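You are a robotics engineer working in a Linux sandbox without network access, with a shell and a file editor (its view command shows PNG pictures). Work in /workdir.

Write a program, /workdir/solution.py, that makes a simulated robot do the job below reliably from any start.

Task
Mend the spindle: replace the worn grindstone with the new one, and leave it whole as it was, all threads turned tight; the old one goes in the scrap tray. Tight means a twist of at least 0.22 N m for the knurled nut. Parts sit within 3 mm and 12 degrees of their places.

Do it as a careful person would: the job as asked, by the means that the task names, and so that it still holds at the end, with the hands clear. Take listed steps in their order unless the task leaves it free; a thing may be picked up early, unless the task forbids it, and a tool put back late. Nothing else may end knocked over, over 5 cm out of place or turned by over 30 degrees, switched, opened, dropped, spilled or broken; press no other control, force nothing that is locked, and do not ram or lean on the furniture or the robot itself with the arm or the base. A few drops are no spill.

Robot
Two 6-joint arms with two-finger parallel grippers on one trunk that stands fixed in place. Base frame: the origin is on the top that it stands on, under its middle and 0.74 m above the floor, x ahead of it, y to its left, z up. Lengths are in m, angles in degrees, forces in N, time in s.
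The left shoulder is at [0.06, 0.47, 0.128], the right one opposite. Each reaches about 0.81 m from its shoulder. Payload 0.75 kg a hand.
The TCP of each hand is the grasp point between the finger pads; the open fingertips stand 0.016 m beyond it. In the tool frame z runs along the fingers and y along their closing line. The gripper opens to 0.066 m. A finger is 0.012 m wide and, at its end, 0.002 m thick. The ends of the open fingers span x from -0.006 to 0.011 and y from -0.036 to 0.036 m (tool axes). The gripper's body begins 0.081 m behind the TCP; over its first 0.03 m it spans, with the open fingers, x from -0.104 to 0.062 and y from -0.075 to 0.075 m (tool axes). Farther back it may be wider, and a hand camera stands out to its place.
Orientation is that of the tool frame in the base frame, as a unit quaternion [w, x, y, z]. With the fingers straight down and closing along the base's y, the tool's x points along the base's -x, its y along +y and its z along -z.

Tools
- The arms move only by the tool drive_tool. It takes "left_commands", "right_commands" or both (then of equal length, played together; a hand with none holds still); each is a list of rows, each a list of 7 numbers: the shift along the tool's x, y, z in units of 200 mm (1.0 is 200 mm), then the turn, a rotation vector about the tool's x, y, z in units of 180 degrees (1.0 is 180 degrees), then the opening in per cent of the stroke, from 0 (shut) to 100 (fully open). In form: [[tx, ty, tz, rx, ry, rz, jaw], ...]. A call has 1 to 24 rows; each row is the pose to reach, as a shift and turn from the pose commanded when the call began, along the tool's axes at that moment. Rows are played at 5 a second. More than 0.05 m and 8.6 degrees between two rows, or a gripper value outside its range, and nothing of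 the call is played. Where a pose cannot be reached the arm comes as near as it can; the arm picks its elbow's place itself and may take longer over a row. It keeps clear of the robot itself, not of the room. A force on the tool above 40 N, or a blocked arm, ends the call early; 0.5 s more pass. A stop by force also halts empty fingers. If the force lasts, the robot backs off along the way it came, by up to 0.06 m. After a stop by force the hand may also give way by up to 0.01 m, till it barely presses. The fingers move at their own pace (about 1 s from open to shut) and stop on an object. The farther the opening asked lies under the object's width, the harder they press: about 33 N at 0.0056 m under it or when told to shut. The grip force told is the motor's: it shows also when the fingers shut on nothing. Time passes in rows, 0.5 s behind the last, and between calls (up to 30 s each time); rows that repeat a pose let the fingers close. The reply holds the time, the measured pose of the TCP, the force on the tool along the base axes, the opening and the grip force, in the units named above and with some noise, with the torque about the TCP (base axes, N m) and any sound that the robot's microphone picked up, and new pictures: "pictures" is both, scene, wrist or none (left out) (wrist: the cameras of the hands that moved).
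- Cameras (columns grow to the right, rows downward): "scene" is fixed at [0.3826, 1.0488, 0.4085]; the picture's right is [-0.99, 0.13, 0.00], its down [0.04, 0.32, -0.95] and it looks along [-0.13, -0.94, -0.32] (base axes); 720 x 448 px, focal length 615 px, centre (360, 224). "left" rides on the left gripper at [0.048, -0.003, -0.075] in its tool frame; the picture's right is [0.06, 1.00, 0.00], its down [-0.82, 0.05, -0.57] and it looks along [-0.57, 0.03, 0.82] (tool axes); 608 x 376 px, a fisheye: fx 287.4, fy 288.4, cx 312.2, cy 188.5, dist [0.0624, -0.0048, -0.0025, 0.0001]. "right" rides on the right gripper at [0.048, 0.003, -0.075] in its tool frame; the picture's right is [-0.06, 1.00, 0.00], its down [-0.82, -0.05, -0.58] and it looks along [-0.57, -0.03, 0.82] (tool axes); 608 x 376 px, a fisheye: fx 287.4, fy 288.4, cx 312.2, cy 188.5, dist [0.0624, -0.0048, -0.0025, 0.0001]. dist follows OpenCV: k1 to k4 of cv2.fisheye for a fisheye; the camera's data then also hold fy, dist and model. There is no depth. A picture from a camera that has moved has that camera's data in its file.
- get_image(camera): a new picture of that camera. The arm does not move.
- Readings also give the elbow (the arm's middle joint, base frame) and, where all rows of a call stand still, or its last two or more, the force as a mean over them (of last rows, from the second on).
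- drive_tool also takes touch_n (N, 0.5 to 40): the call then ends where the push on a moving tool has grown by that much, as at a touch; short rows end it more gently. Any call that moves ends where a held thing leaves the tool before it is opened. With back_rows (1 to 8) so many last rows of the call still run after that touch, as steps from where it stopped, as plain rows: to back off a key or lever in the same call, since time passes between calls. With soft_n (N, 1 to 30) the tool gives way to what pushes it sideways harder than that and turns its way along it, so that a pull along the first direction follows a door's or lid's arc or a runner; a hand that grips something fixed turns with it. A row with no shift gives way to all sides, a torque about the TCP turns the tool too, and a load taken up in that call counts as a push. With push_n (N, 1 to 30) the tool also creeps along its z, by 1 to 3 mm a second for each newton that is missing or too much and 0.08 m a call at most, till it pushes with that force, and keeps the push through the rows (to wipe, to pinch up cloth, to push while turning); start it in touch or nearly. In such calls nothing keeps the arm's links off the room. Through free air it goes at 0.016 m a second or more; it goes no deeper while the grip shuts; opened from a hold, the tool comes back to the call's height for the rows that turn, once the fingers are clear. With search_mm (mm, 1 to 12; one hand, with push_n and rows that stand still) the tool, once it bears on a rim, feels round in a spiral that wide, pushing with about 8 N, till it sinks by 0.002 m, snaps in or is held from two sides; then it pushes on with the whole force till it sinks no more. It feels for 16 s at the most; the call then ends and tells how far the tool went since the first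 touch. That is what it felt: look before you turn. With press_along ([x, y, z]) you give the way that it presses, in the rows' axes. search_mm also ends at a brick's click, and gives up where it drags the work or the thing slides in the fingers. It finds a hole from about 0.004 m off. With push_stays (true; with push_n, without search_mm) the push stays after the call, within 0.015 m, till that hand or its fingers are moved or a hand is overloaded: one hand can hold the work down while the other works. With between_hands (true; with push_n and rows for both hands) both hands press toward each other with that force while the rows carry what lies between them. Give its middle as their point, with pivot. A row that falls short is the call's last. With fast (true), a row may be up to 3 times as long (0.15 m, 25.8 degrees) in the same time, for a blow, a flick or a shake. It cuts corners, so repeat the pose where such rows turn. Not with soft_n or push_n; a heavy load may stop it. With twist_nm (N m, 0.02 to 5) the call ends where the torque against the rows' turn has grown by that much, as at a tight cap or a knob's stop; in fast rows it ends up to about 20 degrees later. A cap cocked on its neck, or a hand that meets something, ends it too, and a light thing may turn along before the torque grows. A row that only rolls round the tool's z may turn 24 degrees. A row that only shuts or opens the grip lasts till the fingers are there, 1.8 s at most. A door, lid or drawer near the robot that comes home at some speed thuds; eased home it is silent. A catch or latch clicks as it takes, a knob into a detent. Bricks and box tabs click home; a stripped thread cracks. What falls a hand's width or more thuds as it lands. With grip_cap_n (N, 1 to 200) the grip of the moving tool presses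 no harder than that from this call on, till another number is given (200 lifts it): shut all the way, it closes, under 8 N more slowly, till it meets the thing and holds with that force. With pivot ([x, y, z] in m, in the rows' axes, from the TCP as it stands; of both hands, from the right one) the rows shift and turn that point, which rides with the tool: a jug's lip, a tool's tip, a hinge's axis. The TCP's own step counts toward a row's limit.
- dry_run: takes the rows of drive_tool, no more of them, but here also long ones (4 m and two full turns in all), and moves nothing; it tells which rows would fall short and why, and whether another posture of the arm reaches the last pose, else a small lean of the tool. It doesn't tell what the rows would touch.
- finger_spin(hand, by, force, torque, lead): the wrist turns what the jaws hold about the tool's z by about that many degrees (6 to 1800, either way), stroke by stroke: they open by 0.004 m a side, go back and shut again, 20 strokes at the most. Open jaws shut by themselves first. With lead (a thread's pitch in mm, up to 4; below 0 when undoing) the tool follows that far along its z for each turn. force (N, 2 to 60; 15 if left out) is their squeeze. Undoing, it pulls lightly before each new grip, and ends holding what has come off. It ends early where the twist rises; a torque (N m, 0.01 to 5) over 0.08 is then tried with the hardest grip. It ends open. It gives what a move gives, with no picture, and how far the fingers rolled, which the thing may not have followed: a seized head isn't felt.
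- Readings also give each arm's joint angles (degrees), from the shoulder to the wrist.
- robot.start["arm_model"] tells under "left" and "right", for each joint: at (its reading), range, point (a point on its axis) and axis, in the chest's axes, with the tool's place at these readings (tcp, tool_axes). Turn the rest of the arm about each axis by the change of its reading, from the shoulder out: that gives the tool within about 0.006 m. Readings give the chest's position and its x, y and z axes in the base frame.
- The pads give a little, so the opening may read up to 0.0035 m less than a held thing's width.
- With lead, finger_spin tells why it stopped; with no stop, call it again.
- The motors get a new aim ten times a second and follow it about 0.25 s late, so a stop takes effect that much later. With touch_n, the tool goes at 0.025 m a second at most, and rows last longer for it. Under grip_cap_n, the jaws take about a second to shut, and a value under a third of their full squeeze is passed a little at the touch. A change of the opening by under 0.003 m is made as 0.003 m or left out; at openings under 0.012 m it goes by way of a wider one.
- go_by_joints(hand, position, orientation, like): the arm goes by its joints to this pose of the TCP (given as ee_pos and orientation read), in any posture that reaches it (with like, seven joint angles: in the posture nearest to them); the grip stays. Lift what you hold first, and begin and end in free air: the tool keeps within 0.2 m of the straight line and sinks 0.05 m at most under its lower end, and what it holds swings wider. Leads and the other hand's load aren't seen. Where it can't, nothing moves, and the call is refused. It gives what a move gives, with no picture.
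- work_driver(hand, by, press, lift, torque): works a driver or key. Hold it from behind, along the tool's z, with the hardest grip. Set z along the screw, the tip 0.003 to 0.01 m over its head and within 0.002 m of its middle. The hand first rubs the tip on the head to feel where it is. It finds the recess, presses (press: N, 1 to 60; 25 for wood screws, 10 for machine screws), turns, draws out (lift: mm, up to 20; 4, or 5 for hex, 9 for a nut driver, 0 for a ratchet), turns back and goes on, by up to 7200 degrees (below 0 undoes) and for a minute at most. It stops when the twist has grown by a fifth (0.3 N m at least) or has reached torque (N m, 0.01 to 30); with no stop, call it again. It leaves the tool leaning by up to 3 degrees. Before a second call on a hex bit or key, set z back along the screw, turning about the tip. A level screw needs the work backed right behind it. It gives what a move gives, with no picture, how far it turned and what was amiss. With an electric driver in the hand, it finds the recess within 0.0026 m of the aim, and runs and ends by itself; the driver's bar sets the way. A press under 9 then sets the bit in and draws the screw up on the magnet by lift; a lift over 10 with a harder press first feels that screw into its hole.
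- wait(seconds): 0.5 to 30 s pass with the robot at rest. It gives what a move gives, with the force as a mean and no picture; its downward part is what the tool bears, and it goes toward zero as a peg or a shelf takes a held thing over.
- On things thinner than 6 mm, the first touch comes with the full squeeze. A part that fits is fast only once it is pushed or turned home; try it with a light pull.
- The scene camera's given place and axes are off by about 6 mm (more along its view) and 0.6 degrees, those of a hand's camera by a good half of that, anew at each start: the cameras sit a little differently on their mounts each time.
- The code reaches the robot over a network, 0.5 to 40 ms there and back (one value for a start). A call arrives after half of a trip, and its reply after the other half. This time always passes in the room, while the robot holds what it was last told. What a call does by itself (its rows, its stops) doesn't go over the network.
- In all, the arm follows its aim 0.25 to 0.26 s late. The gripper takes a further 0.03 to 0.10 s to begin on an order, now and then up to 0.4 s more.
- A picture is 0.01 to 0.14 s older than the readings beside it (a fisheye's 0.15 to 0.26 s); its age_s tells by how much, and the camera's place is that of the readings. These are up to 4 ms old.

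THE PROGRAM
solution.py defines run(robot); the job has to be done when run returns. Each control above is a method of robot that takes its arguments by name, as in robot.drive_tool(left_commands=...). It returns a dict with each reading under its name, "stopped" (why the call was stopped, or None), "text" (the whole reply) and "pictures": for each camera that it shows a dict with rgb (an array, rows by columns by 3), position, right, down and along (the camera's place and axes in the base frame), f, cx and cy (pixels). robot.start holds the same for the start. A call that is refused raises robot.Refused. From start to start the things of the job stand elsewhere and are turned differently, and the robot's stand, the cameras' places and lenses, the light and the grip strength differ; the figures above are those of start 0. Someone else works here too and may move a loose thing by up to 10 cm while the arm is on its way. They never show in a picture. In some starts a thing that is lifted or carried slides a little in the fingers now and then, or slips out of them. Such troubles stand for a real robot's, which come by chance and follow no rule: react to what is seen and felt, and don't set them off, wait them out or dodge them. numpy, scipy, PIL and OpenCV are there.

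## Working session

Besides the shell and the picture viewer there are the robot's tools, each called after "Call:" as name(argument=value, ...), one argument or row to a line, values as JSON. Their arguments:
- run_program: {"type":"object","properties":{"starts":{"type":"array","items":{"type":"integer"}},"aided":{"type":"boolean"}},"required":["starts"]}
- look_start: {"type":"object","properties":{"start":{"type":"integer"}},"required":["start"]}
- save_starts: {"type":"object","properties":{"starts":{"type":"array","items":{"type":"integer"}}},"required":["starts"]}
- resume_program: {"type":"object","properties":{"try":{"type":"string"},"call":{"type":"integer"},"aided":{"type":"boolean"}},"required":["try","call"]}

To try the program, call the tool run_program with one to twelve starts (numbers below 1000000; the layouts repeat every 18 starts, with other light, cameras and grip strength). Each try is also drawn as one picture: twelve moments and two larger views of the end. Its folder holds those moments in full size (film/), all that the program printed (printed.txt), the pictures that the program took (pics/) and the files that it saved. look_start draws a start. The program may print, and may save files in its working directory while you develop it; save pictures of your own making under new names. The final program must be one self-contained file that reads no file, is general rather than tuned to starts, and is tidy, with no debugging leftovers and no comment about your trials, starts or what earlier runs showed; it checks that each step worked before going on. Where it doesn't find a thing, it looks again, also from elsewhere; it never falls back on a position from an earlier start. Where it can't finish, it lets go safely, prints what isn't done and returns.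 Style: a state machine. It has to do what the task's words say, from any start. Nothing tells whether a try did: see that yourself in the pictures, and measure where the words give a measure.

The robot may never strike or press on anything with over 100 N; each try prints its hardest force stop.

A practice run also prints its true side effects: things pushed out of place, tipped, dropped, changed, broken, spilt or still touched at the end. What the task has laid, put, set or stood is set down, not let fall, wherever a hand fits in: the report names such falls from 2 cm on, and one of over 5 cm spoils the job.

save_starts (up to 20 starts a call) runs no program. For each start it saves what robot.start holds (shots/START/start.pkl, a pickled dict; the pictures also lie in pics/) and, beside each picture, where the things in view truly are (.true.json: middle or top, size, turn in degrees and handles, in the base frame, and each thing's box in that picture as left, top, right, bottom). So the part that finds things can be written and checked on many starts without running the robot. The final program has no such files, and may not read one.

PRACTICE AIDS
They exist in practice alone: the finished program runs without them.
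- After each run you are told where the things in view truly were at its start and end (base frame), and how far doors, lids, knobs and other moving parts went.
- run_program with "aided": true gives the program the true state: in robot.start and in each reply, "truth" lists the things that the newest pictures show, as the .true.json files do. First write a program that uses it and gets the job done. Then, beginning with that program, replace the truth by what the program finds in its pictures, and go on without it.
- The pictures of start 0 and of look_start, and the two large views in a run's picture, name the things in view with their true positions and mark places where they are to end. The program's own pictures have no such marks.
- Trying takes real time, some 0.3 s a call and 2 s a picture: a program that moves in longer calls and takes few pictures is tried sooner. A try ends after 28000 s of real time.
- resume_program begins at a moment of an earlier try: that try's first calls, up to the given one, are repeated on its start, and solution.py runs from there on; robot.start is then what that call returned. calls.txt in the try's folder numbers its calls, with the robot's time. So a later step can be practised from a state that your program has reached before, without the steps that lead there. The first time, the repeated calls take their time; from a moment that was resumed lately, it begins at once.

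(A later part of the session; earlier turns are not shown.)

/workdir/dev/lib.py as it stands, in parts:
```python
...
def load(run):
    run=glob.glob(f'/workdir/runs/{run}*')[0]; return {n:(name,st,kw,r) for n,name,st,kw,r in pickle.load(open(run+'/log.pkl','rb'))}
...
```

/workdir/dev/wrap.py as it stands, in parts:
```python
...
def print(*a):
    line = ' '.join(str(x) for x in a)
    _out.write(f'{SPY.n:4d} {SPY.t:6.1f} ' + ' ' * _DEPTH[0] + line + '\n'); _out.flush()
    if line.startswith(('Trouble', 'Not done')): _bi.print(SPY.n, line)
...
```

```bash
cd /workdir; cat dev/src/a_geometry.py dev/src/b_photo.py; sed -n 312,326p dev/src/f_job.py
```

```text
"""Change the grindstone of the spindle.

Guard, nut and flange are taken off and parked on the table, the worn stone goes into the
scrap tray, and the new stone, flange, nut and guard are fitted again.  Every move is aimed
with the hand cameras.  Lengths are in metres, joint angles in radians, other angles in
degrees, and poses are 4 x 4 matrices.
"""
from dataclasses import dataclass, field
from enum import Enum
from itertools import product

import cv2
import numpy as np
from scipy.signal import fftconvolve
from scipy.spatial.transform import Rotation


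class Setback(Exception):
    """A step did not work out; it may be tried again."""


# ---------------------------------------------------------------------------------- geometry

UP = np.array([0.0, 0.0, 1.0])


def about(axis, radians):
    """Rotation matrices about a coordinate axis (0, 1 or 2), for any array of angles."""
    i, j = (axis + 1) % 3, (axis + 2) % 3
    matrix = np.zeros(np.shape(radians) + (3, 3))
    matrix[..., axis, axis] = 1
    matrix[..., i, i] = matrix[..., j, j] = np.cos(radians)
    matrix[..., j, i] = np.sin(radians)
    matrix[..., i, j] = -np.sin(radians)
    return matrix


def frame(rotation, position):
    shape = np.broadcast_shapes(np.shape(rotation)[:-2], np.shape(position)[:-1])
    pose = np.zeros(shape + (4, 4))
    pose[..., :3, :3], pose[..., :3, 3], pose[..., 3, 3] = rotation, position, 1
    return pose


def upright(position, yaw=0.0):
    return frame(about(2, np.radians(yaw)), position)


def tipped(position, yaw, tilt):
    """A pose whose z axis leans by `tilt` toward the heading `yaw`."""
    return frame(about(2, np.radians(yaw)) @ about(1, np.radians(tilt)), position)


def tilt_of(pose):
    return np.degrees(np.arccos(np.clip(pose[..., 2, 2], -1, 1)))


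def lean_of(tool):
    """Degrees by which a hand leans about its closing line."""
    return np.degrees(np.arctan2(tool[..., 2, 0], -tool[..., 2, 2]))


def inverse(pose):
    return np.linalg.inv(pose)


def apply(pose, points):
    return points @ np.swapaxes(pose[..., :3, :3], -1, -2) + pose[..., None, :3, 3]


def raised(pose, height):
    return upright(np.multiply.outer(height, UP)) @ pose


def nudge(step):
    """The pose of a small step: a rotation vector, then a shift."""
    return frame(Rotation.from_rotvec(step[..., :3]).as_matrix(), step[..., 3:])


def step_of(pose):
    return np.r_[Rotation.from_matrix(pose[:3, :3]).as_rotvec(), pose[:3, 3]]


def spread(degrees, metres):
    """Covariance of a step, from its standard deviations."""
    return np.diag(np.r_[np.radians(degrees) * np.ones(3), metres * np.ones(3)] ** 2)


def distance(a, b):
    """Distance on the table's plane."""
    a, b = np.asarray(a), np.asarray(b)
    return np.hypot(a[..., 0] - b[..., 0], a[..., 1] - b[..., 1])


def wrapped(degrees):
    return (degrees + 180) % 360 - 180


def grid(xs, ys, z=0.0):
    """Points of a level grid, indexed [y, x]."""
    x, y = np.meshgrid(xs, ys)
    return np.dstack([x, y, np.full(x.shape, z)])


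def span(half, step):
    count = int(round(half / step))
    return np.arange(-count, count + 1) * step


def heading(vector):
    return np.degrees(np.arctan2(vector[..., 1], vector[..., 0]))


def angle_between(a, b):
    """Degrees by which the orientations of poses differ."""
    trace = (a[..., :3, :3] * b[..., :3, :3]).sum(axis=(-1, -2))
    return np.degrees(np.arccos(np.clip((trace - 1) / 2, -1, 1)))


def hand_pose(point, yaw, lean, at=np.zeros(3)):
    """Tool pose with the fingers down and the place `at` of the tool frame at `point`.

    The hand leans about its closing line, the wrist moving toward the heading `yaw`."""
    return tipped(point, yaw, np.add(lean, 180)) @ upright(-np.asarray(at))


# -------------------------------------------------------------------------------- kinematics

UPPER_ARM, FOREARM, WRIST_TO_TCP = np.hypot(0.06, 0.3), 0.3, 0.2
ELBOW_BEND = np.arctan2(0.06, 0.3)


def elbow_of(shoulder, q):
    link = about(2, q[..., 0]) @ about(1, q[..., 1] + ELBOW_BEND)
    return shoulder + UPPER_ARM * link[..., 2]


def pose_of(shoulder, q):
    forearm = about(2, q[..., 0]) @ about(1, q[..., 1] + q[..., 2])
    tool = forearm @ about(2, q[..., 3]) @ about(1, q[..., 4]) @ about(2, q[..., 5])
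    wrist = elbow_of(shoulder, q) + FOREARM * forearm[..., 2]
    return frame(tool, wrist + WRIST_TO_TCP * tool[..., 2])


def joints_of(shoulder, pose):
    """Elbow-up joint angles for tool poses; the arm is stretched where they are too far."""
    x, y, z = np.moveaxis(pose[..., :3, 3] - WRIST_TO_TCP * pose[..., :3, 2] - shoulder, -1, 0)
    cosine = (x * x + y * y + z * z - UPPER_ARM ** 2 - FOREARM ** 2) / (2 * UPPER_ARM * FOREARM)
    elbow = np.arccos(np.clip(cosine, -1, 1))
    swing = np.arctan2(y, x)
    tip = np.arctan2(np.hypot(x, y), z) - np.arctan2(FOREARM * np.sin(elbow),
                                                     UPPER_ARM + FOREARM * np.cos(elbow))
    w = np.swapaxes(about(2, swing) @ about(1, tip + elbow), -1, -2) @ pose[..., :3, :3]
    return np.stack([swing, tip - ELBOW_BEND, elbow + ELBOW_BEND,
                     np.arctan2(w[..., 1, 2], w[..., 0, 2]),
                     np.arccos(np.clip(w[..., 2, 2], -1, 1)),
                     np.arctan2(w[..., 2, 1], -w[..., 2, 0])], axis=-1)


# ---------------------------------------------------------------------------------- pictures

def camera_pose(picture):
    u, _, v = np.linalg.svd(np.array([picture['right'], picture['down'], picture['along']]).T)
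    return frame(u @ v, np.array(picture['position']))


def blur(image, sigma):
    return cv2.GaussianBlur(image.astype(np.float32), (0, 0), sigma)


def slopes(image):
    return (cv2.Sobel(image, cv2.CV_32F, 1, 0, scale=1 / 8),
            cv2.Sobel(image, cv2.CV_32F, 0, 1, scale=1 / 8))


def sample(image, pixels, border=cv2.BORDER_REPLICATE):
    """Interpolated values of an image at an array of pixel positions."""
    flat = pixels.reshape(len(pixels), -1, 2).astype(np.float32)
    values = cv2.remap(image, flat, None, cv2.INTER_LINEAR, borderMode=border)
    return values.reshape(pixels.shape[:-1] + image.shape[2:])


def morphed(image, operation, size):
    disc = cv2.getStructuringElement(cv2.MORPH_ELLIPSE, (size, size))
    return cv2.morphologyEx(image, operation, disc)


def colour_share(rgb, colour):
    """How clearly pixels have a colour, from 0 to 1."""
    r, g, b = np.moveaxis(rgb, -1, 0)
    excess = {'red': r - np.maximum(g, b) - np.maximum(g - b, 0),
              'pink': 2.7 * (r - g - np.maximum(g - b, 0)),
              'yellow': np.minimum(r, g) - b - 0.3 * abs(r - g),
              'blue': 0.88 * b - r}[colour]
    return np.clip((excess / (rgb.max(axis=-1) + 15) - 0.1) / 0.15, 0, 1).astype(np.float32)


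def camera_tint(picture):
    """The colour cast of a hand camera, from the grey fingers in its lower corners."""
    colour = picture['rgb'][-46:-6, np.r_[10:110, -110:-10]].mean(axis=(0, 1)) + 1
    return colour / colour.max()


class Photo:
    """A hand camera's picture, with the camera's pose and the pixels the fingers leave free."""

    def __init__(self, picture, pose, tint=1.0):
        self.pose = pose
        self.focus = np.array([picture['f'], picture['fy']])
        self.middle = np.array([picture['cx'], picture['cy']])
        self.bend = np.r_[picture['dist'][::-1], 1]
        self.rgb = blur(np.minimum(picture['rgb'] / tint, 255), 0.8)
        self.slopes = slopes(blur(self.rgb, 1))
        self.free = np.zeros(self.rgb.shape[:2], np.float32)
        self.free[4:-4, 4:-4] = 1
        grey = self.rgb.mean(axis=2)
        slope = np.linalg.norm(np.dstack(slopes(self.rgb)), axis=2)
        self.grain = 1 + 1.5 * float(np.percentile(slope[grey >= np.median(grey)], 35))

    def pixels(self, points):
        x, y, z = np.tensordot(self.pose[:3, :3].T, points - self.pose[:3, 3], (1, -1))
        radius = np.sqrt(x * x + y * y) + 1e-12
        angle = np.minimum(np.arctan2(radius, z), 1.5)
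        scale = angle * np.polyval(self.bend, angle * angle) / radius
        return np.stack([x * scale, y * scale], axis=-1) * self.focus + self.middle

    def shows(self, pixels):
        return sample(self.free, pixels, cv2.BORDER_CONSTANT) > 0.5

    def eye(self, pose):
        """The camera's place in the frame of a pose."""
        return (inverse(pose) @ self.pose)[..., :3, 3]

    def pixel_size(self, point):
        return np.linalg.norm(point - self.pose[:3, 3]) / self.focus[0]


# An outline is an array of edge points: position, direction of the edge, and contrast
# (1 where the thing is known to be darker than what lies around it, else 0).

def circle(radius, z, count=48, centre=(0, 0), contrast=0):
    angle = np.linspace(0, 2 * np.pi, count, endpoint=False)
    c, s, one = np.cos(angle), np.sin(angle), np.ones(count)
    return np.c_[centre[0] + radius * c, centre[1] + radius * s, z * one, -s, c, 0 * one,
                 contrast * one]


def segment(start, end, count, contrast=0):
    way = np.subtract(end, start)
    points = start + np.outer((np.arange(count) + 0.5) / count, way)
    return np.c_[points, np.tile(np.r_[way / np.linalg.norm(way), contrast], (count, 1))]


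def project(photo, outline, pose):
    """Pixel positions of an outline and its outward normals in the picture."""
    pixels = photo.pixels(apply(pose, outline[:, :3]))
    along = photo.pixels(apply(pose, outline[:, :3] + 1e-4 * outline[:, 3:6])) - pixels
    along /= np.linalg.norm(along, axis=1, keepdims=True)
    return pixels, np.c_[-along[:, 1], along[:, 0]]


def edge_strength(change, contrast):
    """Strength of colour changes across edges (axes: edge point, trial, colour)."""
    signed = np.maximum(change.sum(axis=-1), 0) / np.sqrt(3)
    return np.where(contrast[:, None] > 0, signed, np.linalg.norm(change, axis=-1))


def best_shift(photo, pixels, normals, contrast, reach):
    """The shift in pixels that lays the most outline points on edges."""
    shifts = grid(span(reach, 1), span(reach, 1))[..., :2].reshape(-1, 2)
    across, down = (sample(slope, pixels[:, None] + shifts) for slope in photo.slopes)
    change = across * normals[:, None, :1] + down * normals[:, None, 1:]
    askew = np.linalg.norm(across * normals[:, None, 1:] - down * normals[:, None, :1], axis=-1)
    strength = edge_strength(change, contrast)
    score = (strength / (strength + 2 * askew + 2 * photo.grain)).mean(axis=0)
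    return shifts[np.argmax(score * (1 - 0.1 * (shifts ** 2).sum(axis=1) / reach ** 2))]


def nearest_edges(photo, pixels, normals, contrast, reach):
    """For each outline point: how far along its normal an edge lies, and how clear it is."""
    steps = span(reach + 1, 0.5)
    line = pixels[:, None] + steps[:, None] * normals[:, None]
    aside = 1.2 * normals[:, None, ::-1] * [1, -1]
    profile = sum(sample(photo.rgb, line + k * aside) for k in (-1, 0, 1)) / 3
    strength = edge_strength((profile[:, 3:] - profile[:, :-3]) / 1.5, contrast)
    steps = steps[:-3] + 0.75
    left, mid, right = strength[:, :-2], strength[:, 1:-1], strength[:, 2:]
    peaks = mid * (mid >= left) * (mid >= right)
    pick = np.arange(len(pixels)), np.argmax(peaks * np.exp(-(steps[1:-1] / reach) ** 2), axis=1)
    a, b, c = left[pick], mid[pick], right[pick]
    offset = steps[1:-1][pick[1]] + 0.25 * np.clip((c - a) / (2 * b - a - c + 1e-6), -1, 1)
    return offset, np.clip(peaks[pick] / photo.grain - 0.7, 0, 1.5) / 1.5


@dataclass
class Fit:
    pose: np.ndarray
    step: np.ndarray
    cov: np.ndarray
    match: np.ndarray
    shown: np.ndarray

    def quality(self, which=slice(None)):
        return self.match[which].sum() / max(self.shown[which].sum(), 8)


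def align(photo, outline, pose, cov, search=0, pieces=1, start=np.zeros(6)):
    """Move `pose` by a step of prior covariance `cov` till the outline lies on edges.

    With `search`, each of the outline's `pieces` is first sought within so many pixels."""
    step, prior, contrast = start, np.linalg.inv(cov), outline[:, 6]
    posterior = cov

    def linearised():
        at = photo.pixels(apply(pose @ nudge(step + 1e-5 * np.eye(7, 6, -1)), outline[:, :3]))
        return at[0], np.moveaxis(at[1:] - at[0], 0, -1) / 1e-5

    def solve(targets, normals, weight, slack):
        nonlocal step, posterior
        for _ in range(4):
            pixels, jacobian = linearised()
            miss = ((targets - pixels) * normals).sum(axis=1)
            rows = np.einsum('ni,nij->nj', normals, jacobian)
            trust = weight / (1 + (miss / slack) ** 2)
            posterior = np.linalg.inv(prior + rows.T @ (trust[:, None] * rows))
            step = step + posterior @ (rows.T @ (trust * miss) - prior @ step)
        return miss

    if search:
        pixels, normals = project(photo, outline, pose @ nudge(step))
        shown = photo.shows(pixels)
        for piece in np.array_split(np.arange(len(outline)), pieces):
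            used = piece[shown[piece]]
            if len(used):
                pixels[piece] += best_shift(photo, pixels[used], normals[used], contrast[used],
                                            search)
        solve(pixels, normals, shown / 4, 50)
    for reach in (5, 3.5, 2.5, 2):
        pixels, normals = project(photo, outline, pose @ nudge(step))
        shown = photo.shows(pixels)
        offset, clarity = nearest_edges(photo, pixels, normals, contrast, reach)
        miss = solve(pixels + offset[:, None] * normals, normals, clarity * shown, reach / 3)
    return Fit(pose @ nudge(step), step, posterior, clarity * shown * (abs(miss) < 1), shown)
            part.place = 'spindle'
            part.put(upright(seat + THREAD_LENGTH * UP * (part is self.nut), part.yaw))
            if self.track(self.look_at(self.worker, part.foot + part.height * UP, 15), part):
                return
        part.place, examined = 'lost', []
        rings = [circle(r, 0, count)[:, :3] for r, count in ((0, 1), (0.15, 5), (0.3, 9))]
        for point in last + np.vstack(rings):
            if min(self.look_costs(arm, point)[1].min() for arm in self.arms) > 12:
                continue
            photo = self.without_others(self.look_at(None, point), part)
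            for pose, quality, _ in find_lying([photo], part, point, 0.2)[:12]:
                middle = apply(pose, [part.height / 2 * UP])[0]
                if quality > 0.5 and all(distance(middle, other) > 0.02 for other in examined):
                    examined.append(middle)
                    if self.examine(part, middle):
```

```bash
cd /workdir; cat dev/lib.py dev/wrap.py dev/ed.py dev/o.sh dev/build.sh dev/resume.sh
```

```text
"""dev helper: load the modules in dev/src into one namespace"""
import glob,sys,pickle,json,os
sys.path.insert(0,'/workdir/dev')
for _f in sorted(glob.glob('/workdir/dev/src/*.py')): exec(compile(open(_f).read(),_f,'exec'))
np.set_printoptions(precision=4, suppress=True, linewidth=170)
def show(im,name='/workdir/view/m.png'): cv2.imwrite(name,np.clip(im,0,255).astype(np.uint8)[:,:,::-1])
def tile(ims,cols):
    h=max(i.shape[0] for i in ims); w=max(i.shape[1] for i in ims)
    M=np.zeros((h*((len(ims)+cols-1)//cols),w*cols,3),np.uint8)
    for k,i in enumerate(ims): M[(k//cols)*h:(k//cols)*h+i.shape[0],(k%cols)*w:(k%cols)*w+i.shape[1]]=np.clip(i,0,255)
    return M
def read_pose(r,side):
    q=r[side+'_orientation']; return frame(Rotation.from_quat([q[1],q[2],q[3],q[0]]).as_matrix(),np.array(r[side+'_ee_pos']))
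def survey_runs():
    return dict(sorted({int(r.split('start')[1]):r for r in glob.glob('/workdir/runs/009_start*')+glob.glob('/workdir/runs/010_start*')}.items()))
def logpics(run):
    out={}; last=None
    for tag,p,R,r in pickle.load(open(run+'/log.pkl','rb')):
        if 't' in r: last=r
        for c,d in r.get('pictures',{}).items(): out[tag if c!='scene' else tag+'_scene']=(d,last,r)
    return out
def overlay(photo,outline,pose,match=None,s=3,pad=12):
    im=cv2.resize(np.clip(photo.rgb,0,255).astype(np.uint8),None,fx=s,fy=s,interpolation=cv2.INTER_CUBIC)
    uv=photo.pixels(apply(pose,outline[:,:3]))
    for k,u in enumerate(uv): cv2.circle(im,(int(round((u[0]+.5)*s-.5)),int(round((u[1]+.5)*s-.5))),1,(0,255,0) if match is None or match[k]>.3 else (255,0,255),-1)
    a=np.clip(uv.min(0)-pad,0,[600,370]).astype(int)*s; b=np.clip(uv.max(0)+pad,8,[608,376]).astype(int)*s
    return im[a[1]:b[1],a[0]:b[0]]
class Refused(Exception): pass
class Fake:
    Refused=Refused
    def __init__(s,start): s.start=start
def load(run):
    run=glob.glob(f'/workdir/runs/{run}*')[0]; return {n:(name,st,kw,r) for n,name,st,kw,r in pickle.load(open(run+'/log.pkl','rb'))}
def pic(L,n): return next(iter(L[n][3]['pictures'].values()))
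def steps(L,a,b,side='left'):
    for n in range(a,b+1):
        name,st,kw,r=L[n]
        if name!='drive_tool': print(n,name); continue
        rows=np.array(kw.get(side+'_commands',[[0]*7]))
        print(n,st[2] if len(st)>2 else '',len(rows),'cmd',np.round(rows[-1,:3]*200,1),'pos',np.round(np.array(r[side+'_ee_pos'])*1e3,1),'F',r[side+'_wrist_force'],'T',r[side+'_ft_torque'],'w',r[side+'_width'],r['stopped'] or '')
_NAMES = {'worn stone': 'worn grindstone', 'new stone': 'new grindstone', 'flange': 'clamp flange', 'nut': 'knurled nut', 'guard': 'wheel guard'}
class Run:
    """a logged run: job from a snapshot, photos by call number"""
    def __init__(s,run,snap='guard_off'):
        s.dir=glob.glob(f'/workdir/runs/{run}*')[0]; s.L=load(run); s.job=s.snap(snap); s.name=run
        s.lines=[l for l in open(s.dir+'/out.txt') if l[:4].strip().isdigit()]
    def snap(s,name):
        class U(pickle.Unpickler):
            def persistent_load(u,i): return None if i in('robot','none') else globals()[i[2:]]
            def find_class(u,m,n): return Refused if n.endswith('Refused') else super().find_class(m,n)
        fs=sorted(glob.glob(f'{s.dir}/snap_*{name}.pkl'),key=lambda f:int(f.split('snap_')[1].split('_')[0]))
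        job=U(open(fs[0],'rb')).load(); st=pickle.load(open(s.dir+'/start.pkl','rb'))
        for a in job.arms: a.tint=camera_tint(st['pictures'][a.side])
        job.room.stand=Room(job.arms,job.parts).stand
        return job
    def arm(s,n):
        side=s.L[n][2]['camera']; arm=s.job.arms[side=='right']; k=n
        while side+'_width' not in s.L[k][3]: k-=1
        arm.reading=s.L[k][3]; return arm
    def P(s,n): return s.arm(n).photo_of(pic(s.L,n))
    def truth(s,n,name):
        for k in (n+1,n):
            for t in s.L.get(k,[0,0,0,{}])[3].get('truth',[]):
                if t['name']==_NAMES.get(name,name) and 'centre' in t: return t
    def calls(s,word):
        return [(int(l.split()[0]),l) for l in s.lines if l.split()[2:3]==[word]]
def vec(text,k=0):
    import re
    return np.array(eval(re.findall(r'\(-?[\d.]+,-?[\d.]+,-?[\d.]+\)',text)[k]))/1e3
def shots(): return pickle.load(open('/workdir/dev/tumbled.pkl','rb'))
def shot_photo(s):
    ph=Photo(s['picture'],s['pose'],s['tint']); ph.free=s['free'].astype(np.float32); return ph
def crop(ph,c,half,size=200,im=None):
    uv=ph.pixels(np.array(c)); h=half/np.linalg.norm(c-ph.pose[:3,3])*287; k=size/2/h
    M=np.float32([[k,0,size/2-k*uv[0]],[0,k,size/2-k*uv[1]]])
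    return np.ascontiguousarray(np.clip(cv2.warpAffine(ph.rgb if im is None else im,M,(size,size),flags=cv2.INTER_CUBIC),0,255).astype(np.uint8)),M


# ---- dev wrapper
import pickle as _pk, sys as _sys, traceback as _tb, builtins as _bi, time as _time
np.set_printoptions(precision=4, suppress=True, linewidth=170)
RESUME = None
_out = open('out.txt', 'w'); _LOG = []; _DEPTH = [0]; _NP = [0]
def print(*a):
    line = ' '.join(str(x) for x in a)
    _out.write(f'{SPY.n:4d} {SPY.t:6.1f} ' + ' ' * _DEPTH[0] + line + '\n'); _out.flush()
    if line.startswith(('Trouble', 'Not done')): _bi.print(SPY.n, line)
class _Spy:
    def __init__(s, robot):
        s._r = robot; s.start = robot.start; s.Refused = robot.Refused; s.n = 0; s.t = 0; s.truth = {}; s.seen = {}; s.pic = 0
        s.note(robot.start)
    def note(s, r):
        s.t = r.get('t', s.t)
        if r.get('pictures'): s.pic = s.n
        for t in r.get('truth', []):
            if 'centre' in t: s.truth[t['name']] = t; s.seen[t['name']] = s.pic
    def __getattr__(s, name):
        def call(**kw):
            t0 = _time.time(); r = getattr(s._r, name)(**kw); s.n += 1; s.note(r); r['real'] = _time.time() - t0
            f = _sys._getframe(1); st = []
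            while f is not None:
                if f.f_code.co_name != 'traced': st.append(f.f_code.co_name)
                f = f.f_back
            _LOG.append((s.n, name, st[:8], kw, dict(r)))
            if r.get('stopped') or r.get('heard'): print('** stopped:', r.get('stopped'), 'heard:', r.get('heard'))
            return r
        return call
_NAMES = {'worn stone': 'worn grindstone', 'new stone': 'new grindstone', 'flange': 'clamp flange', 'nut': 'knurled nut', 'guard': 'wheel guard'}
def _mm(v): return '(' + ','.join(f'{1000 * x:.1f}' for x in v) + ')'
def _err(part, foot):
    t = SPY.truth.get(_NAMES[part.name])
    if not t: return ''
    c = np.array(t['centre']); c[2] = t['foot_top_z'][0]
    return f" err{_mm(foot - c)} tilt {t.get('tilt')} yaw {t.get('yaw')}" + ('' if SPY.seen[_NAMES[part.name]] == SPY.pic else ' stale')
def _mid(part):
    t = SPY.truth.get(_NAMES[part.name])
    return f" true {_mm(t['centre'])} tilt {t.get('tilt')}" if t else ''
def _desc(p): return f"{_mm(p[:3, 3])} y{heading(-p[:3, 0]):.0f}/l{np.degrees(np.arcsin(p[2, 0])):.0f}"
def _short(a):
    if isinstance(a, Part): return a.name
    if isinstance(a, Arm): return a.side
    if isinstance(a, np.ndarray) and a.shape == (4, 4): return _desc(a) if a[2, 2] < 0 else f'{_mm(a[:3, 3])}@{heading(a[:3, 0]):.0f}'
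    if isinstance(a, np.ndarray) and a.shape == (3,): return _mm(a)
    if isinstance(a, (float, np.floating)): return f'{a:.4g}'
    if isinstance(a, list): return '[..]'
    if isinstance(a, tuple): return '(' + ', '.join(_short(x) for x in a) + ')'
    if isinstance(a, (str, int, bool, np.bool_, np.integer, State)) or a is None: return str(a)
    return '.'
def _trace(owner, name, after=None, enter=True):
    if (name not in globals()) if owner is None else not hasattr(owner, name): return
    fn = globals()[name] if owner is None else getattr(owner, name)
    def traced(*a, **k):
        shown = ' '.join(_short(x) for x in a if not isinstance(x, Job))
        if enter: print(name, shown)
        if _DEPTH[0] == 0 and owner is Job: _snap(a[0], name)
        _DEPTH[0] += 1
        try: r = fn(*a, **k)
        finally: _DEPTH[0] -= 1
        if after or not enter or r is not None: print(('= ' if enter else name + ' ' + shown + ' = ') + _short(r), after(r, *a, **k) if after else '')
        return r
    if owner is None: globals()[name] = traced
    else: setattr(owner, name, traced)
class _Pk(_pk.Pickler):
    def persistent_id(s, o):
        if o is SPY: return 'robot'
        if isinstance(o, Photo): return 'none'
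        if isinstance(o, dict) and 'rgb' in o: return 'none'
        if isinstance(o, type) and o.__name__ in globals() and globals()[o.__name__] is o: return 'g:' + o.__name__
class _Un(_pk.Unpickler):
    def persistent_load(s, i): return SPY if i == 'robot' else None if i == 'none' else globals()[i[2:]]
    def find_class(s, m, n): return SPY.Refused if n.endswith('Refused') else super().find_class(m, n)
def _snap(job, name):
    with open(f'snap_{SPY.n}_{name}.pkl', 'wb') as f: _Pk(f).dump(job)
def _install():
    for s in State:
        _trace(Job, s.name.lower())
    for n in 'recover leave look_at seek examine face_guard take bring fit_on slide_on lay_in_tray park set_down check_tray unscrew'.split(): _trace(Job, n)
    _trace(Job, 'take_hold', lambda r, j, arm, part, *a: f"w {arm.read('width')} hold {_mm(arm.hold[:3, 3])}")
    _trace(Job, 'spot', lambda r, j, ph, part, *a, **k: _mm(part.foot) + _err(part, part.foot), False)
    _trace(Job, 'track', lambda r, j, ph, part, *a, **k: _mm(part.foot) + (_err(part, part.foot) if part.tumble is None else f' tilt {tilt_of(part.pose):.0f} to {heading(part.pose[:3, 2]):.0f} mid {_mm(part.middle)}' + _mid(part)), False)
    _trace(Job, 'check_hold', lambda r, j, arm, part, *a, **k: 'hold ' + _mm(arm.hold[:3, 3]) + f" w {arm.read('width')} tip {np.degrees(np.arccos(min(1, (arm.pose() @ arm.hold)[2, 2]))):.1f}" + _err(part, (arm.pose() @ arm.hold)[:3, 3]), False)
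    _trace(Job, 'let_go', None, False); _trace(Part, 'put', lambda r, part, pose: f'tilt {tilt_of(pose):.0f} to {heading(pose[:3, 2]):.0f} mid {_mm(part.middle)}' + _mid(part), False)
    _trace(Job, 'choose_grip', None, False); _trace(Job, 'choose_spot', None, False)
    _trace(Job, 'find_shaftx', lambda r, j, *a: 'off ' + _mm(r - j.room.spindle[:3, 3] - SHAFT_TOP * UP))
    _trace(Arm, 'press', lambda r, arm, pose, *a: 'miss ' + _mm((arm.pose() - pose)[:3, 3]) + f' F {[c[4]["left_wrist_force" if arm.side == "left" else "right_wrist_force"][2] for c in _LOG[-8:] if "t" in c[4]]}', False)
    _trace(Arm, 'wring', None, False); _trace(Arm, 'drag', lambda r, arm, *a: f"F {arm.read('wrist_force')} w {arm.read('width')} true {_mid(arm.load)}", False); _trace(Arm, 'comes_up', lambda r, arm, *a: f'F {[c[4][arm.side + "_wrist_force"][2] for c in _LOG[-5:] if "t" in c[4]]}', False)
    _trace(None, 'find_tray', lambda r, *a: 'true ' + _mm(SPY.truth['scrap tray']['centre']) if 'scrap tray' in SPY.truth else '', False); _trace(Arm, 'feel_for_hole', lambda r, arm: _desc(arm.pose()), False)
    _trace(Job, 'choose_stroke', lambda r, j: f'{j.worker.side} gauged {[a.side for a in j.gauged]} stroke {j.stroke} lean {j.nut_lean} ' + f' spindle {_short(j.room.spindle)}' + _err(j.guard, j.guard.foot) + f' tray {_short(j.room.tray)} leaflet {_short(j.room.leaflet and j.room.leaflet.pose)} spots {len(j.room.spots)} offs {np.round(np.degrees(j.arms[0].offsets), 2)} offs_r {np.round(np.degrees(j.arms[1].offsets), 2)}', False)
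    _trace(Job, 'turn_nut', lambda r, j, *a, **k: f'foot {_mm(j.nut.foot)} F {j.worker.read("wrist_force")} w {j.worker.read("width")}' + _err(j.nut, j.nut.foot), False)
    _trace(Arm, 'settle', lambda r, arm, pose: 'miss ' + _mm((arm.pose() - pose)[:3, 3]) + f' {angle_between(arm.pose(), pose):.1f}deg', False)
    _trace(Arm, 'lower', lambda r, arm, pose, *a, **k: 'miss ' + _mm((arm.pose() - pose)[:3, 3]) + f' F {arm.read("wrist_force")}', False)
    _trace(Room, 'travel', lambda r, room, arm, pose, *a, **k: 'miss ' + _mm((arm.pose() - pose)[:3, 3]), False)
    _trace(Calibration, 'learn', None, False)
    _trace(None, 'fit_part', None, False)
    _trace(None, 'find_lying', lambda r, photos, part, *a: ' '.join(f'[t{tilt_of(p):.0f} {_mm(p[:3, 3])} q{q:.2f} w{w:.0f}]' for p, q, w in r[:3]), False)
_run = run
def run(robot):
    global SPY
    SPY = _Spy(robot); _pk.dump(dict(robot.start), open('start.pkl', 'wb')); _install(); t0 = _time.time()
    try:
        if RESUME:
            job = _Un(open(RESUME, 'rb')).load(); _, n, name = RESUME.split('/')[-1][:-4].split('_', 2); SPY.n = int(n)
            job.room.stand = Room(job.arms, job.parts).stand
            job.setbacks = dict.fromkeys(State, 0); job.state = State[name.upper()]; job.run()
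        else: _run(SPY)
    except BaseException:
        print(_tb.format_exc()); _bi.print(_tb.format_exc()[-600:])
    finally:
        _pk.dump(_LOG, open('log.pkl', 'wb'))
        _bi.print('calls', SPY.n, 't', SPY.t, 'real', round(_time.time() - t0), 'from', _time.strftime('%H:%M:%S', _time.gmtime(t0)), 'cpu', round(_time.process_time()))
import glob
def sub(key, old, new, count=1):
    path=glob.glob(f'/workdir/dev/src/{key}_*.py')[0] if len(key)==1 else f'/workdir/dev/{key}'
    s=open(path).read(); assert old in s, (path, old[:70]); open(path,'w').write(s.replace(old,new,count))
def between(key, a, b, new):
    path=glob.glob(f'/workdir/dev/src/{key}_*.py')[0]
    s=open(path).read(); i=s.index(a); j=s.index(b,i); open(path,'w').write(s[:i]+new+s[j:])
#!/bin/bash
# compact trace: o.sh 036_start109 from to
awk -v a=${2:-0} -v b=${3:-99999} '$1>=a && $1<=b' /workdir/runs/$1*/out.txt | grep -vE "fit_part|find_tray|learn |travel \.|^ *[0-9]+ +[0-9.]+ += \. *$|look_at|find_lying" | sed -E 's/^ *([0-9]+) +[0-9.]+ +/\1 /' | cut -c1-${4:-150}
#!/bin/bash
# build.sh            -> final solution.py
# build.sh dev [file] -> with the logging wrapper (and an optional experiment that redefines run)
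cd /workdir
cat dev/src/*.py > solution.py
if [ "$1" = dev ]; then cat $2 dev/wrap.py >> solution.py; fi
python3 -m py_compile solution.py && rm -rf __pycache__ && wc -l solution.py
#!/bin/bash
# resume.sh <snapshot file> [experiment]
cd /workdir; dev/build.sh dev $2; sed -i "s#^RESUME = None#RESUME = '$(realpath $1)'#" solution.py
```

```bash
cd /workdir; dev/o.sh 048_start219 55 150 170 | head -90
```

```text
55 track . guard = True (149.8,1.3,13.4) err(-0.2,1.3,0.4) tilt 0 yaw 91.0
55 take guard table
55 face_guard 
57 spot . guard (149.8,1.3,13.4) 0.12 = True (149.9,1.8,13.9) err(-0.1,1.8,0.9) tilt 0 yaw 91.0
57 choose_grip guard table = (left, 0.048, (153.7,3.2,150.6) y20/l10) 
57 take_hold left guard (153.7,3.2,150.6) y20/l10 0.048
59 track . guard = True (151.8,3.1,14.9) err(1.8,3.1,1.9) tilt 0 yaw 91.0
65 settle left (155.6,4.5,172.1) y20/l10 = None miss (-0.4,-0.6,-1.4) 0.1deg
66 track . guard = True (151.3,3.4,14.0) err(1.3,3.4,1.0) tilt 0 yaw 91.0
73 lower left (155.1,4.8,150.7) y20/l10 5 = False miss (-0.2,0.9,-1.6) F [0.0, 2.6, 1.2]
75 check_hold left guard = . hold (-20.1,-2.0,130.4) w 0.0248 tip 0.8 err(2.7,2.3,3.1) tilt 0 yaw 91.0
75 = True w 0.0248 hold (-20.1,-2.0,130.4)
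76 ** stopped: stopped in row 11 (left hand): the held thing left the tool; the commanded pose is now the measured one heard: None
76 Trouble while trying to take off the guard: the left arm did not get there: stopped in row 11 (left hand): the held thing left the tool; the commanded pose is now the 
76 recover 
78 guard_off 
78 seek guard
78 put guard (149.4,1.0,12.0)@89 = None tilt 0 to 0 mid (149.4,1.0,79.5) true (161.0,1.0,93.0) tilt 27
80 track . guard = False (149.4,1.0,12.0) err(-11.6,-0.0,-2.0) tilt 27 yaw 75.0
82 examine guard (157.3,4.8,83.1)
87 put guard (130.0,8.8,33.6)@10 = None tilt 27 to -12 mid (160.4,2.4,93.5) true (161.0,1.0,93.0) tilt 27
87 = True 
87 take guard table
87 face_guard 
87 choose_grip guard table = (left, 0.066, (192.3,-4.2,155.9) y-12/l12) 
87 take_hold left guard (192.3,-4.2,155.9) y-12/l12 0.066
90 track . guard = True (132.5,7.8,34.5) tilt 27 to -10 mid (162.5,2.3,94.7) true (161.0,1.0,93.0) tilt 27
99 settle left (193.9,-3.5,182.5) y-12/l12 = None miss (0.8,0.4,-3.9) 0.4deg
100 track . guard = True (132.0,8.7,33.2) tilt 27 to -11 mid (162.1,3.0,93.3) true (161.0,1.0,93.0) tilt 27
105 lower left (193.6,-3.0,156.0) y-12/l12 5 = False miss (-0.4,-0.8,1.0) F [5.0, -11.0, 1.4]
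107 check_hold left guard = . hold (36.5,1.6,131.3) w 0.025 tip 27.6 err(-29.4,7.9,22.1) tilt 27 yaw 74.0
107 = True w 0.025 hold (36.5,1.6,131.3)
107 Trouble while trying to take off the guard: the left arm is at the end of its reach
107 recover 
108 guard_off 
108 take guard table
108 = left 
108 park left spindle
108 choose_spot left spindle = (300.4,100.6,0.4)@-10 
108 Trouble while trying to take off the guard: the left arm finds no free way
108 recover 
109 guard_off 
109 take guard table
109 = left 
109 park left spindle
109 choose_spot left spindle = (300.4,100.6,0.4)@-10 
109 Trouble while trying to take off the guard: the left arm finds no free way
109 recover 
110 guard_off 
110 take guard table
110 = left 
110 park left spindle
110 choose_spot left spindle = (300.4,100.6,0.4)@-10 
110 Trouble while trying to take off the guard: the left arm finds no free way
110 recover 
111 Not done: take off the guard; unscrew the nut; take off the flange; put the worn stone in the scrap tray; fit the new stone; fit the flange; start the nut on its thre
111 leave 
111 recover 
112 park left table
112 choose_spot left table = (300.4,100.6,0.4)@-10 
112 Trouble: the left arm finds no free way
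115 lower left (192.6,-3.1,111.1) y-12/l12 = True miss (0.4,-0.2,46.1) F [2.0, -3.4, 0.8]
115 put guard (132.1,8.5,35.8)@10 = None tilt 27 to -11 mid (162.4,2.7,95.8) true (161.0,1.0,93.0) tilt 27
117 let_go left table = None 
```

```bash
cd /workdir; grep -h "\*\* stopped" runs/04[3-8]*/out.txt | sed -E 's/^ *[0-9]+ +[0-9.]+ +//; s/[0-9.]+/N/g' | sort | uniq -c | sort -rn | cut -c1-260 | head -20; ls runs/048_start221 runs/048_start221/film | head -70; python3 - <<'E'
import pickle,glob
ks=set()
for f in sorted(glob.glob('/workdir/runs/04[6-8]*/start.pkl')):
    s=pickle.load(open(f,'rb')); p=s['pictures']['scene']; ks.add((tuple(sorted(p.keys())),p['rgb'].shape))
    print(f.split('/')[-2],[round(x,2) for x in p['position']],[round(x,2) for x in p['along']],round(p['f']),end=' | ')
print(ks, s.get('stopped','nokey'))
E
```

```text
     63 ** stopped: None heard: pop
     59 ** stopped: None heard: snap
     56 ** stopped: stopped in row N (left hand): the torque grew by the amount asked; the commanded pose is now the measured one heard: None
     18 ** stopped: stopped in row N (left hand): the held thing left the tool; the commanded pose is now the measured one heard: None
     10 ** stopped: stopped in row N (right hand): the torque grew by the amount asked; the commanded pose is now the measured one heard: None
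      8 ** stopped: None heard: thud
      6 ** stopped: stopped in row N (right hand): the held thing left the tool; the commanded pose is now the measured one heard: None
      2 ** stopped: stopped in row N (left hand): it sank and bears again, or is held from two sides; the commanded pose is now the measured one heard: None
      1 ** stopped: stopped in row N (right hand): the held thing left the tool; the commanded pose is now the measured one heard: pop
      1 ** stopped: stopped in row N (left hand): the held thing left the tool; the commanded pose is now the measured one heard: pop
      1 ** stopped: stopped in row N (left hand): the force on the tool passed its limit at N N (the readings are from after the stop); the commanded pose is now the measured one heard: None
      1 ** stopped: None heard: thud, thud, thud, thud
      1 ** stopped: None heard: thud, thud
runs/048_start221:
calls.txt
film
film.png
log.pkl
out.txt
pics
printed.txt
snap_0_survey.pkl
snap_198_flange_off.pkl
snap_225_worn_out.pkl
snap_22_gauge.pkl
snap_258_new_in.pkl
snap_288_recover.pkl
snap_289_new_in.pkl
snap_30_guard_off.pkl
snap_356_flange_on.pkl
snap_388_nut_on.pkl
snap_424_nut_down.pkl
snap_488_nut_tight.pkl
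snap_505_recover.pkl
snap_506_nut_tight.pkl
snap_518_take_hold.pkl
snap_562_nut_down.pkl
snap_569_nut_tight.pkl
snap_581_guard_on.pkl
snap_61_nut_off.pkl
snap_711_check.pkl
snap_732_guard_on.pkl
snap_781_check.pkl
snap_787_leave.pkl
solution.py
start.pkl

runs/048_start221/film:
00_0s.png
01_45s.png
02_94s.png
03_117s.png
04_165s.png
05_209s.png
06_296s.png
07_364s.png
08_516s.png
09_637s.png
10_829s.png
11_898s.png
046_start186 [np.float64(0.62), np.float64(-0.64), np.float64(0.73)] [np.float64(-0.44), np.float64(0.68), np.float64(-0.59)] 615 | 046_start187 [np.float64(-0.6), np.float64(-0.12), np.float64(0.57)] [np.float64(0.9), np.float64(0.13), np.float64(-0.41)] 520 | 046_start188 [np.float64(0.46), np.float64(1.24), np.float64(0.9)] [np.float64(-0.16), np.float64(-0.78), np.float64(-0.61)] 615 | 046_start189 [np.float64(0.59), np.float64(-0.66), np.float64(0.77)] [np.float64(-0.34), np.float64(0.69), np.float64(-0.63)] 596 | 046_start190 [np.float64(0.53), np.float64(1.03), np.float64(0.39)] [np.float64(-0.28), np.float64(-0.92), np.float64(-0.27)] 587 | 046_start191 [np.float64(-0.53), np.float64(0.07), np.float64(0.74)] [np.float64(0.77), np.float64(-0.03), np.float64(-0.64)] 529 | 046_start192 [np.float64(0.31), np.float64(1.04), np.float64(0.44)] [np.float64(-0.09), np.float64(-0.93), np.float64(-0.36)] 615 | 046_start193 [np.float64(1.38), np.float64(-0.33), np.float64(0.7)] [np.float64(-0.86), np.float64(0.28), np.float64(-0.42)] 615 | 046_start194 [np.float64(-1.29), np.float64(0.22), np.float64(0.89)] [np.float64(0.9), np.float64(-0.08), np.float64(-0.42)] 615 | 046_start195 [np.float64(0.65), np.float64(-0.58), np.float64(0.74)] [np.float64(-0.54), np.float64(0.59), np.float64(-0.6)] 615 | 046_start196 [np.float64(0.39), np.float64(1.62), np.float64(1.08)]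 [np.float64(-0.12), np.float64(-0.85), np.float64(-0.52)] 615 | 046_start197 [np.float64(0.99), np.float64(0.06), np.float64(0.9)] [np.float64(-0.67), np.float64(-0.0), np.float64(-0.74)] 614 | 047_start198 [np.float64(0.51), np.float64(1.03), np.float64(0.42)] [np.float64(-0.28), np.float64(-0.91), np.float64(-0.31)] 581 | 047_start199 [np.float64(-0.93), np.float64(0.01), np.float64(1.48)] [np.float64(0.67), np.float64(-0.02), np.float64(-0.74)] 615 | 047_start200 [np.float64(-0.78), np.float64(0.04), np.float64(1.0)] [np.float64(0.79), np.float64(-0.03), np.float64(-0.62)] 615 | 047_start201 [np.float64(0.84), np.float64(-1.2), np.float64(1.05)] [np.float64(-0.39), np.float64(0.73), np.float64(-0.56)] 615 | 047_start202 [np.float64(0.82), np.float64(0.52), np.float64(0.45)] [np.float64(-0.74), np.float64(-0.6), np.float64(-0.32)] 615 | 047_start203 [np.float64(-1.19), np.float64(0.06), np.float64(1.13)] [np.float64(0.83), np.float64(-0.06), np.float64(-0.56)] 615 | 047_start204 [np.float64(0.81), np.float64(-0.84), np.float64(0.98)] [np.float64(-0.45), np.float64(0.66), np.float64(-0.61)] 615 | 047_start207 [np.float64(0.88), np.float64(-0.89), np.float64(0.89)] [np.float64(-0.48), np.float64(0.7), np.float64(-0.53)] 615 | 047_start209 [np.float64(0.43), np.float64(1.45), np.float64(1.16)] [np.float64(-0.15), np.float64(-0.8), np.float64(-0.58)] 615 | 047_start211 [np.float64(1.01), np.float64(-0.21), np.float64(0.69)] [np.float64(-0.78), np.float64(0.25), np.float64(-0.57)] 606 | 047_start213 [np.float64(0.56), np.float64(-0.65), np.float64(0.78)] [np.float64(-0.36), np.float64(0.66), np.float64(-0.66)] 572 | 047_start215 [np.float64(1.17), np.float64(0.16), np.float64(0.67)] [np.float64(-0.86), np.float64(-0.1), np.float64(-0.5)] 605 | 048_start217 [np.float64(-1.11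), np.float64(0.01), np.float64(1.28)] [np.float64(0.77), np.float64(-0.01), np.float64(-0.63)] 615 | 048_start219 [np.float64(0.56), np.float64(0.58), np.float64(0.66)] [np.float64(-0.41), np.float64(-0.67), np.float64(-0.62)] 529 | 048_start221 [np.float64(-0.52), np.float64(0.02), np.float64(0.78)] [np.float64(0.78), np.float64(0.02), np.float64(-0.62)] 518 | 048_start223 [np.float64(0.4), np.float64(1.04), np.float64(0.43)] [np.float64(-0.17), np.float64(-0.92), np.float64(-0.35)] 615 | 048_start224 [np.float64(-0.64), np.float64(-0.06), np.float64(0.53)] [np.float64(0.92), np.float64(0.09), np.float64(-0.37)] 532 | 048_start226 [np.float64(0.71), np.float64(1.19), np.float64(0.84)] [np.float64(-0.33), np.float64(-0.74), np.float64(-0.59)] 615 | 048_start227 [np.float64(-0.83), np.float64(-0.08), np.float64(0.91)] [np.float64(0.8), np.float64(0.07), np.float64(-0.59)] 615 | 048_start228 [np.float64(0.07), np.float64(1.96), np.float64(1.4)] [np.float64(0.07), np.float64(-0.81), np.float64(-0.58)] 615 | 048_start229 [np.float64(-0.13), np.float64(0.65), np.float64(0.68)] [np.float64(0.38), np.float64(-0.73), np.float64(-0.56)] 615 | 048_start230 [np.float64(0.55), np.float64(1.01), np.float64(0.43)] [np.float64(-0.3), np.float64(-0.9), np.float64(-0.32)] 565 | 048_start232 [np.float64(0.35), np.float64(1.38), np.float64(0.65)] [np.float64(-0.06), np.float64(-0.92), np.float64(-0.39)] 615 | 048_start233 [np.float64(1.12), np.float64(-0.02), np.float64(0.73)] [np.float64(-0.81), np.float64(0.04), np.float64(-0.59)] 596 | {(('age_s', 'along', 'cx', 'cy', 'down', 'f', 'position', 'rgb', 'right'), (448, 720, 3))} None
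```

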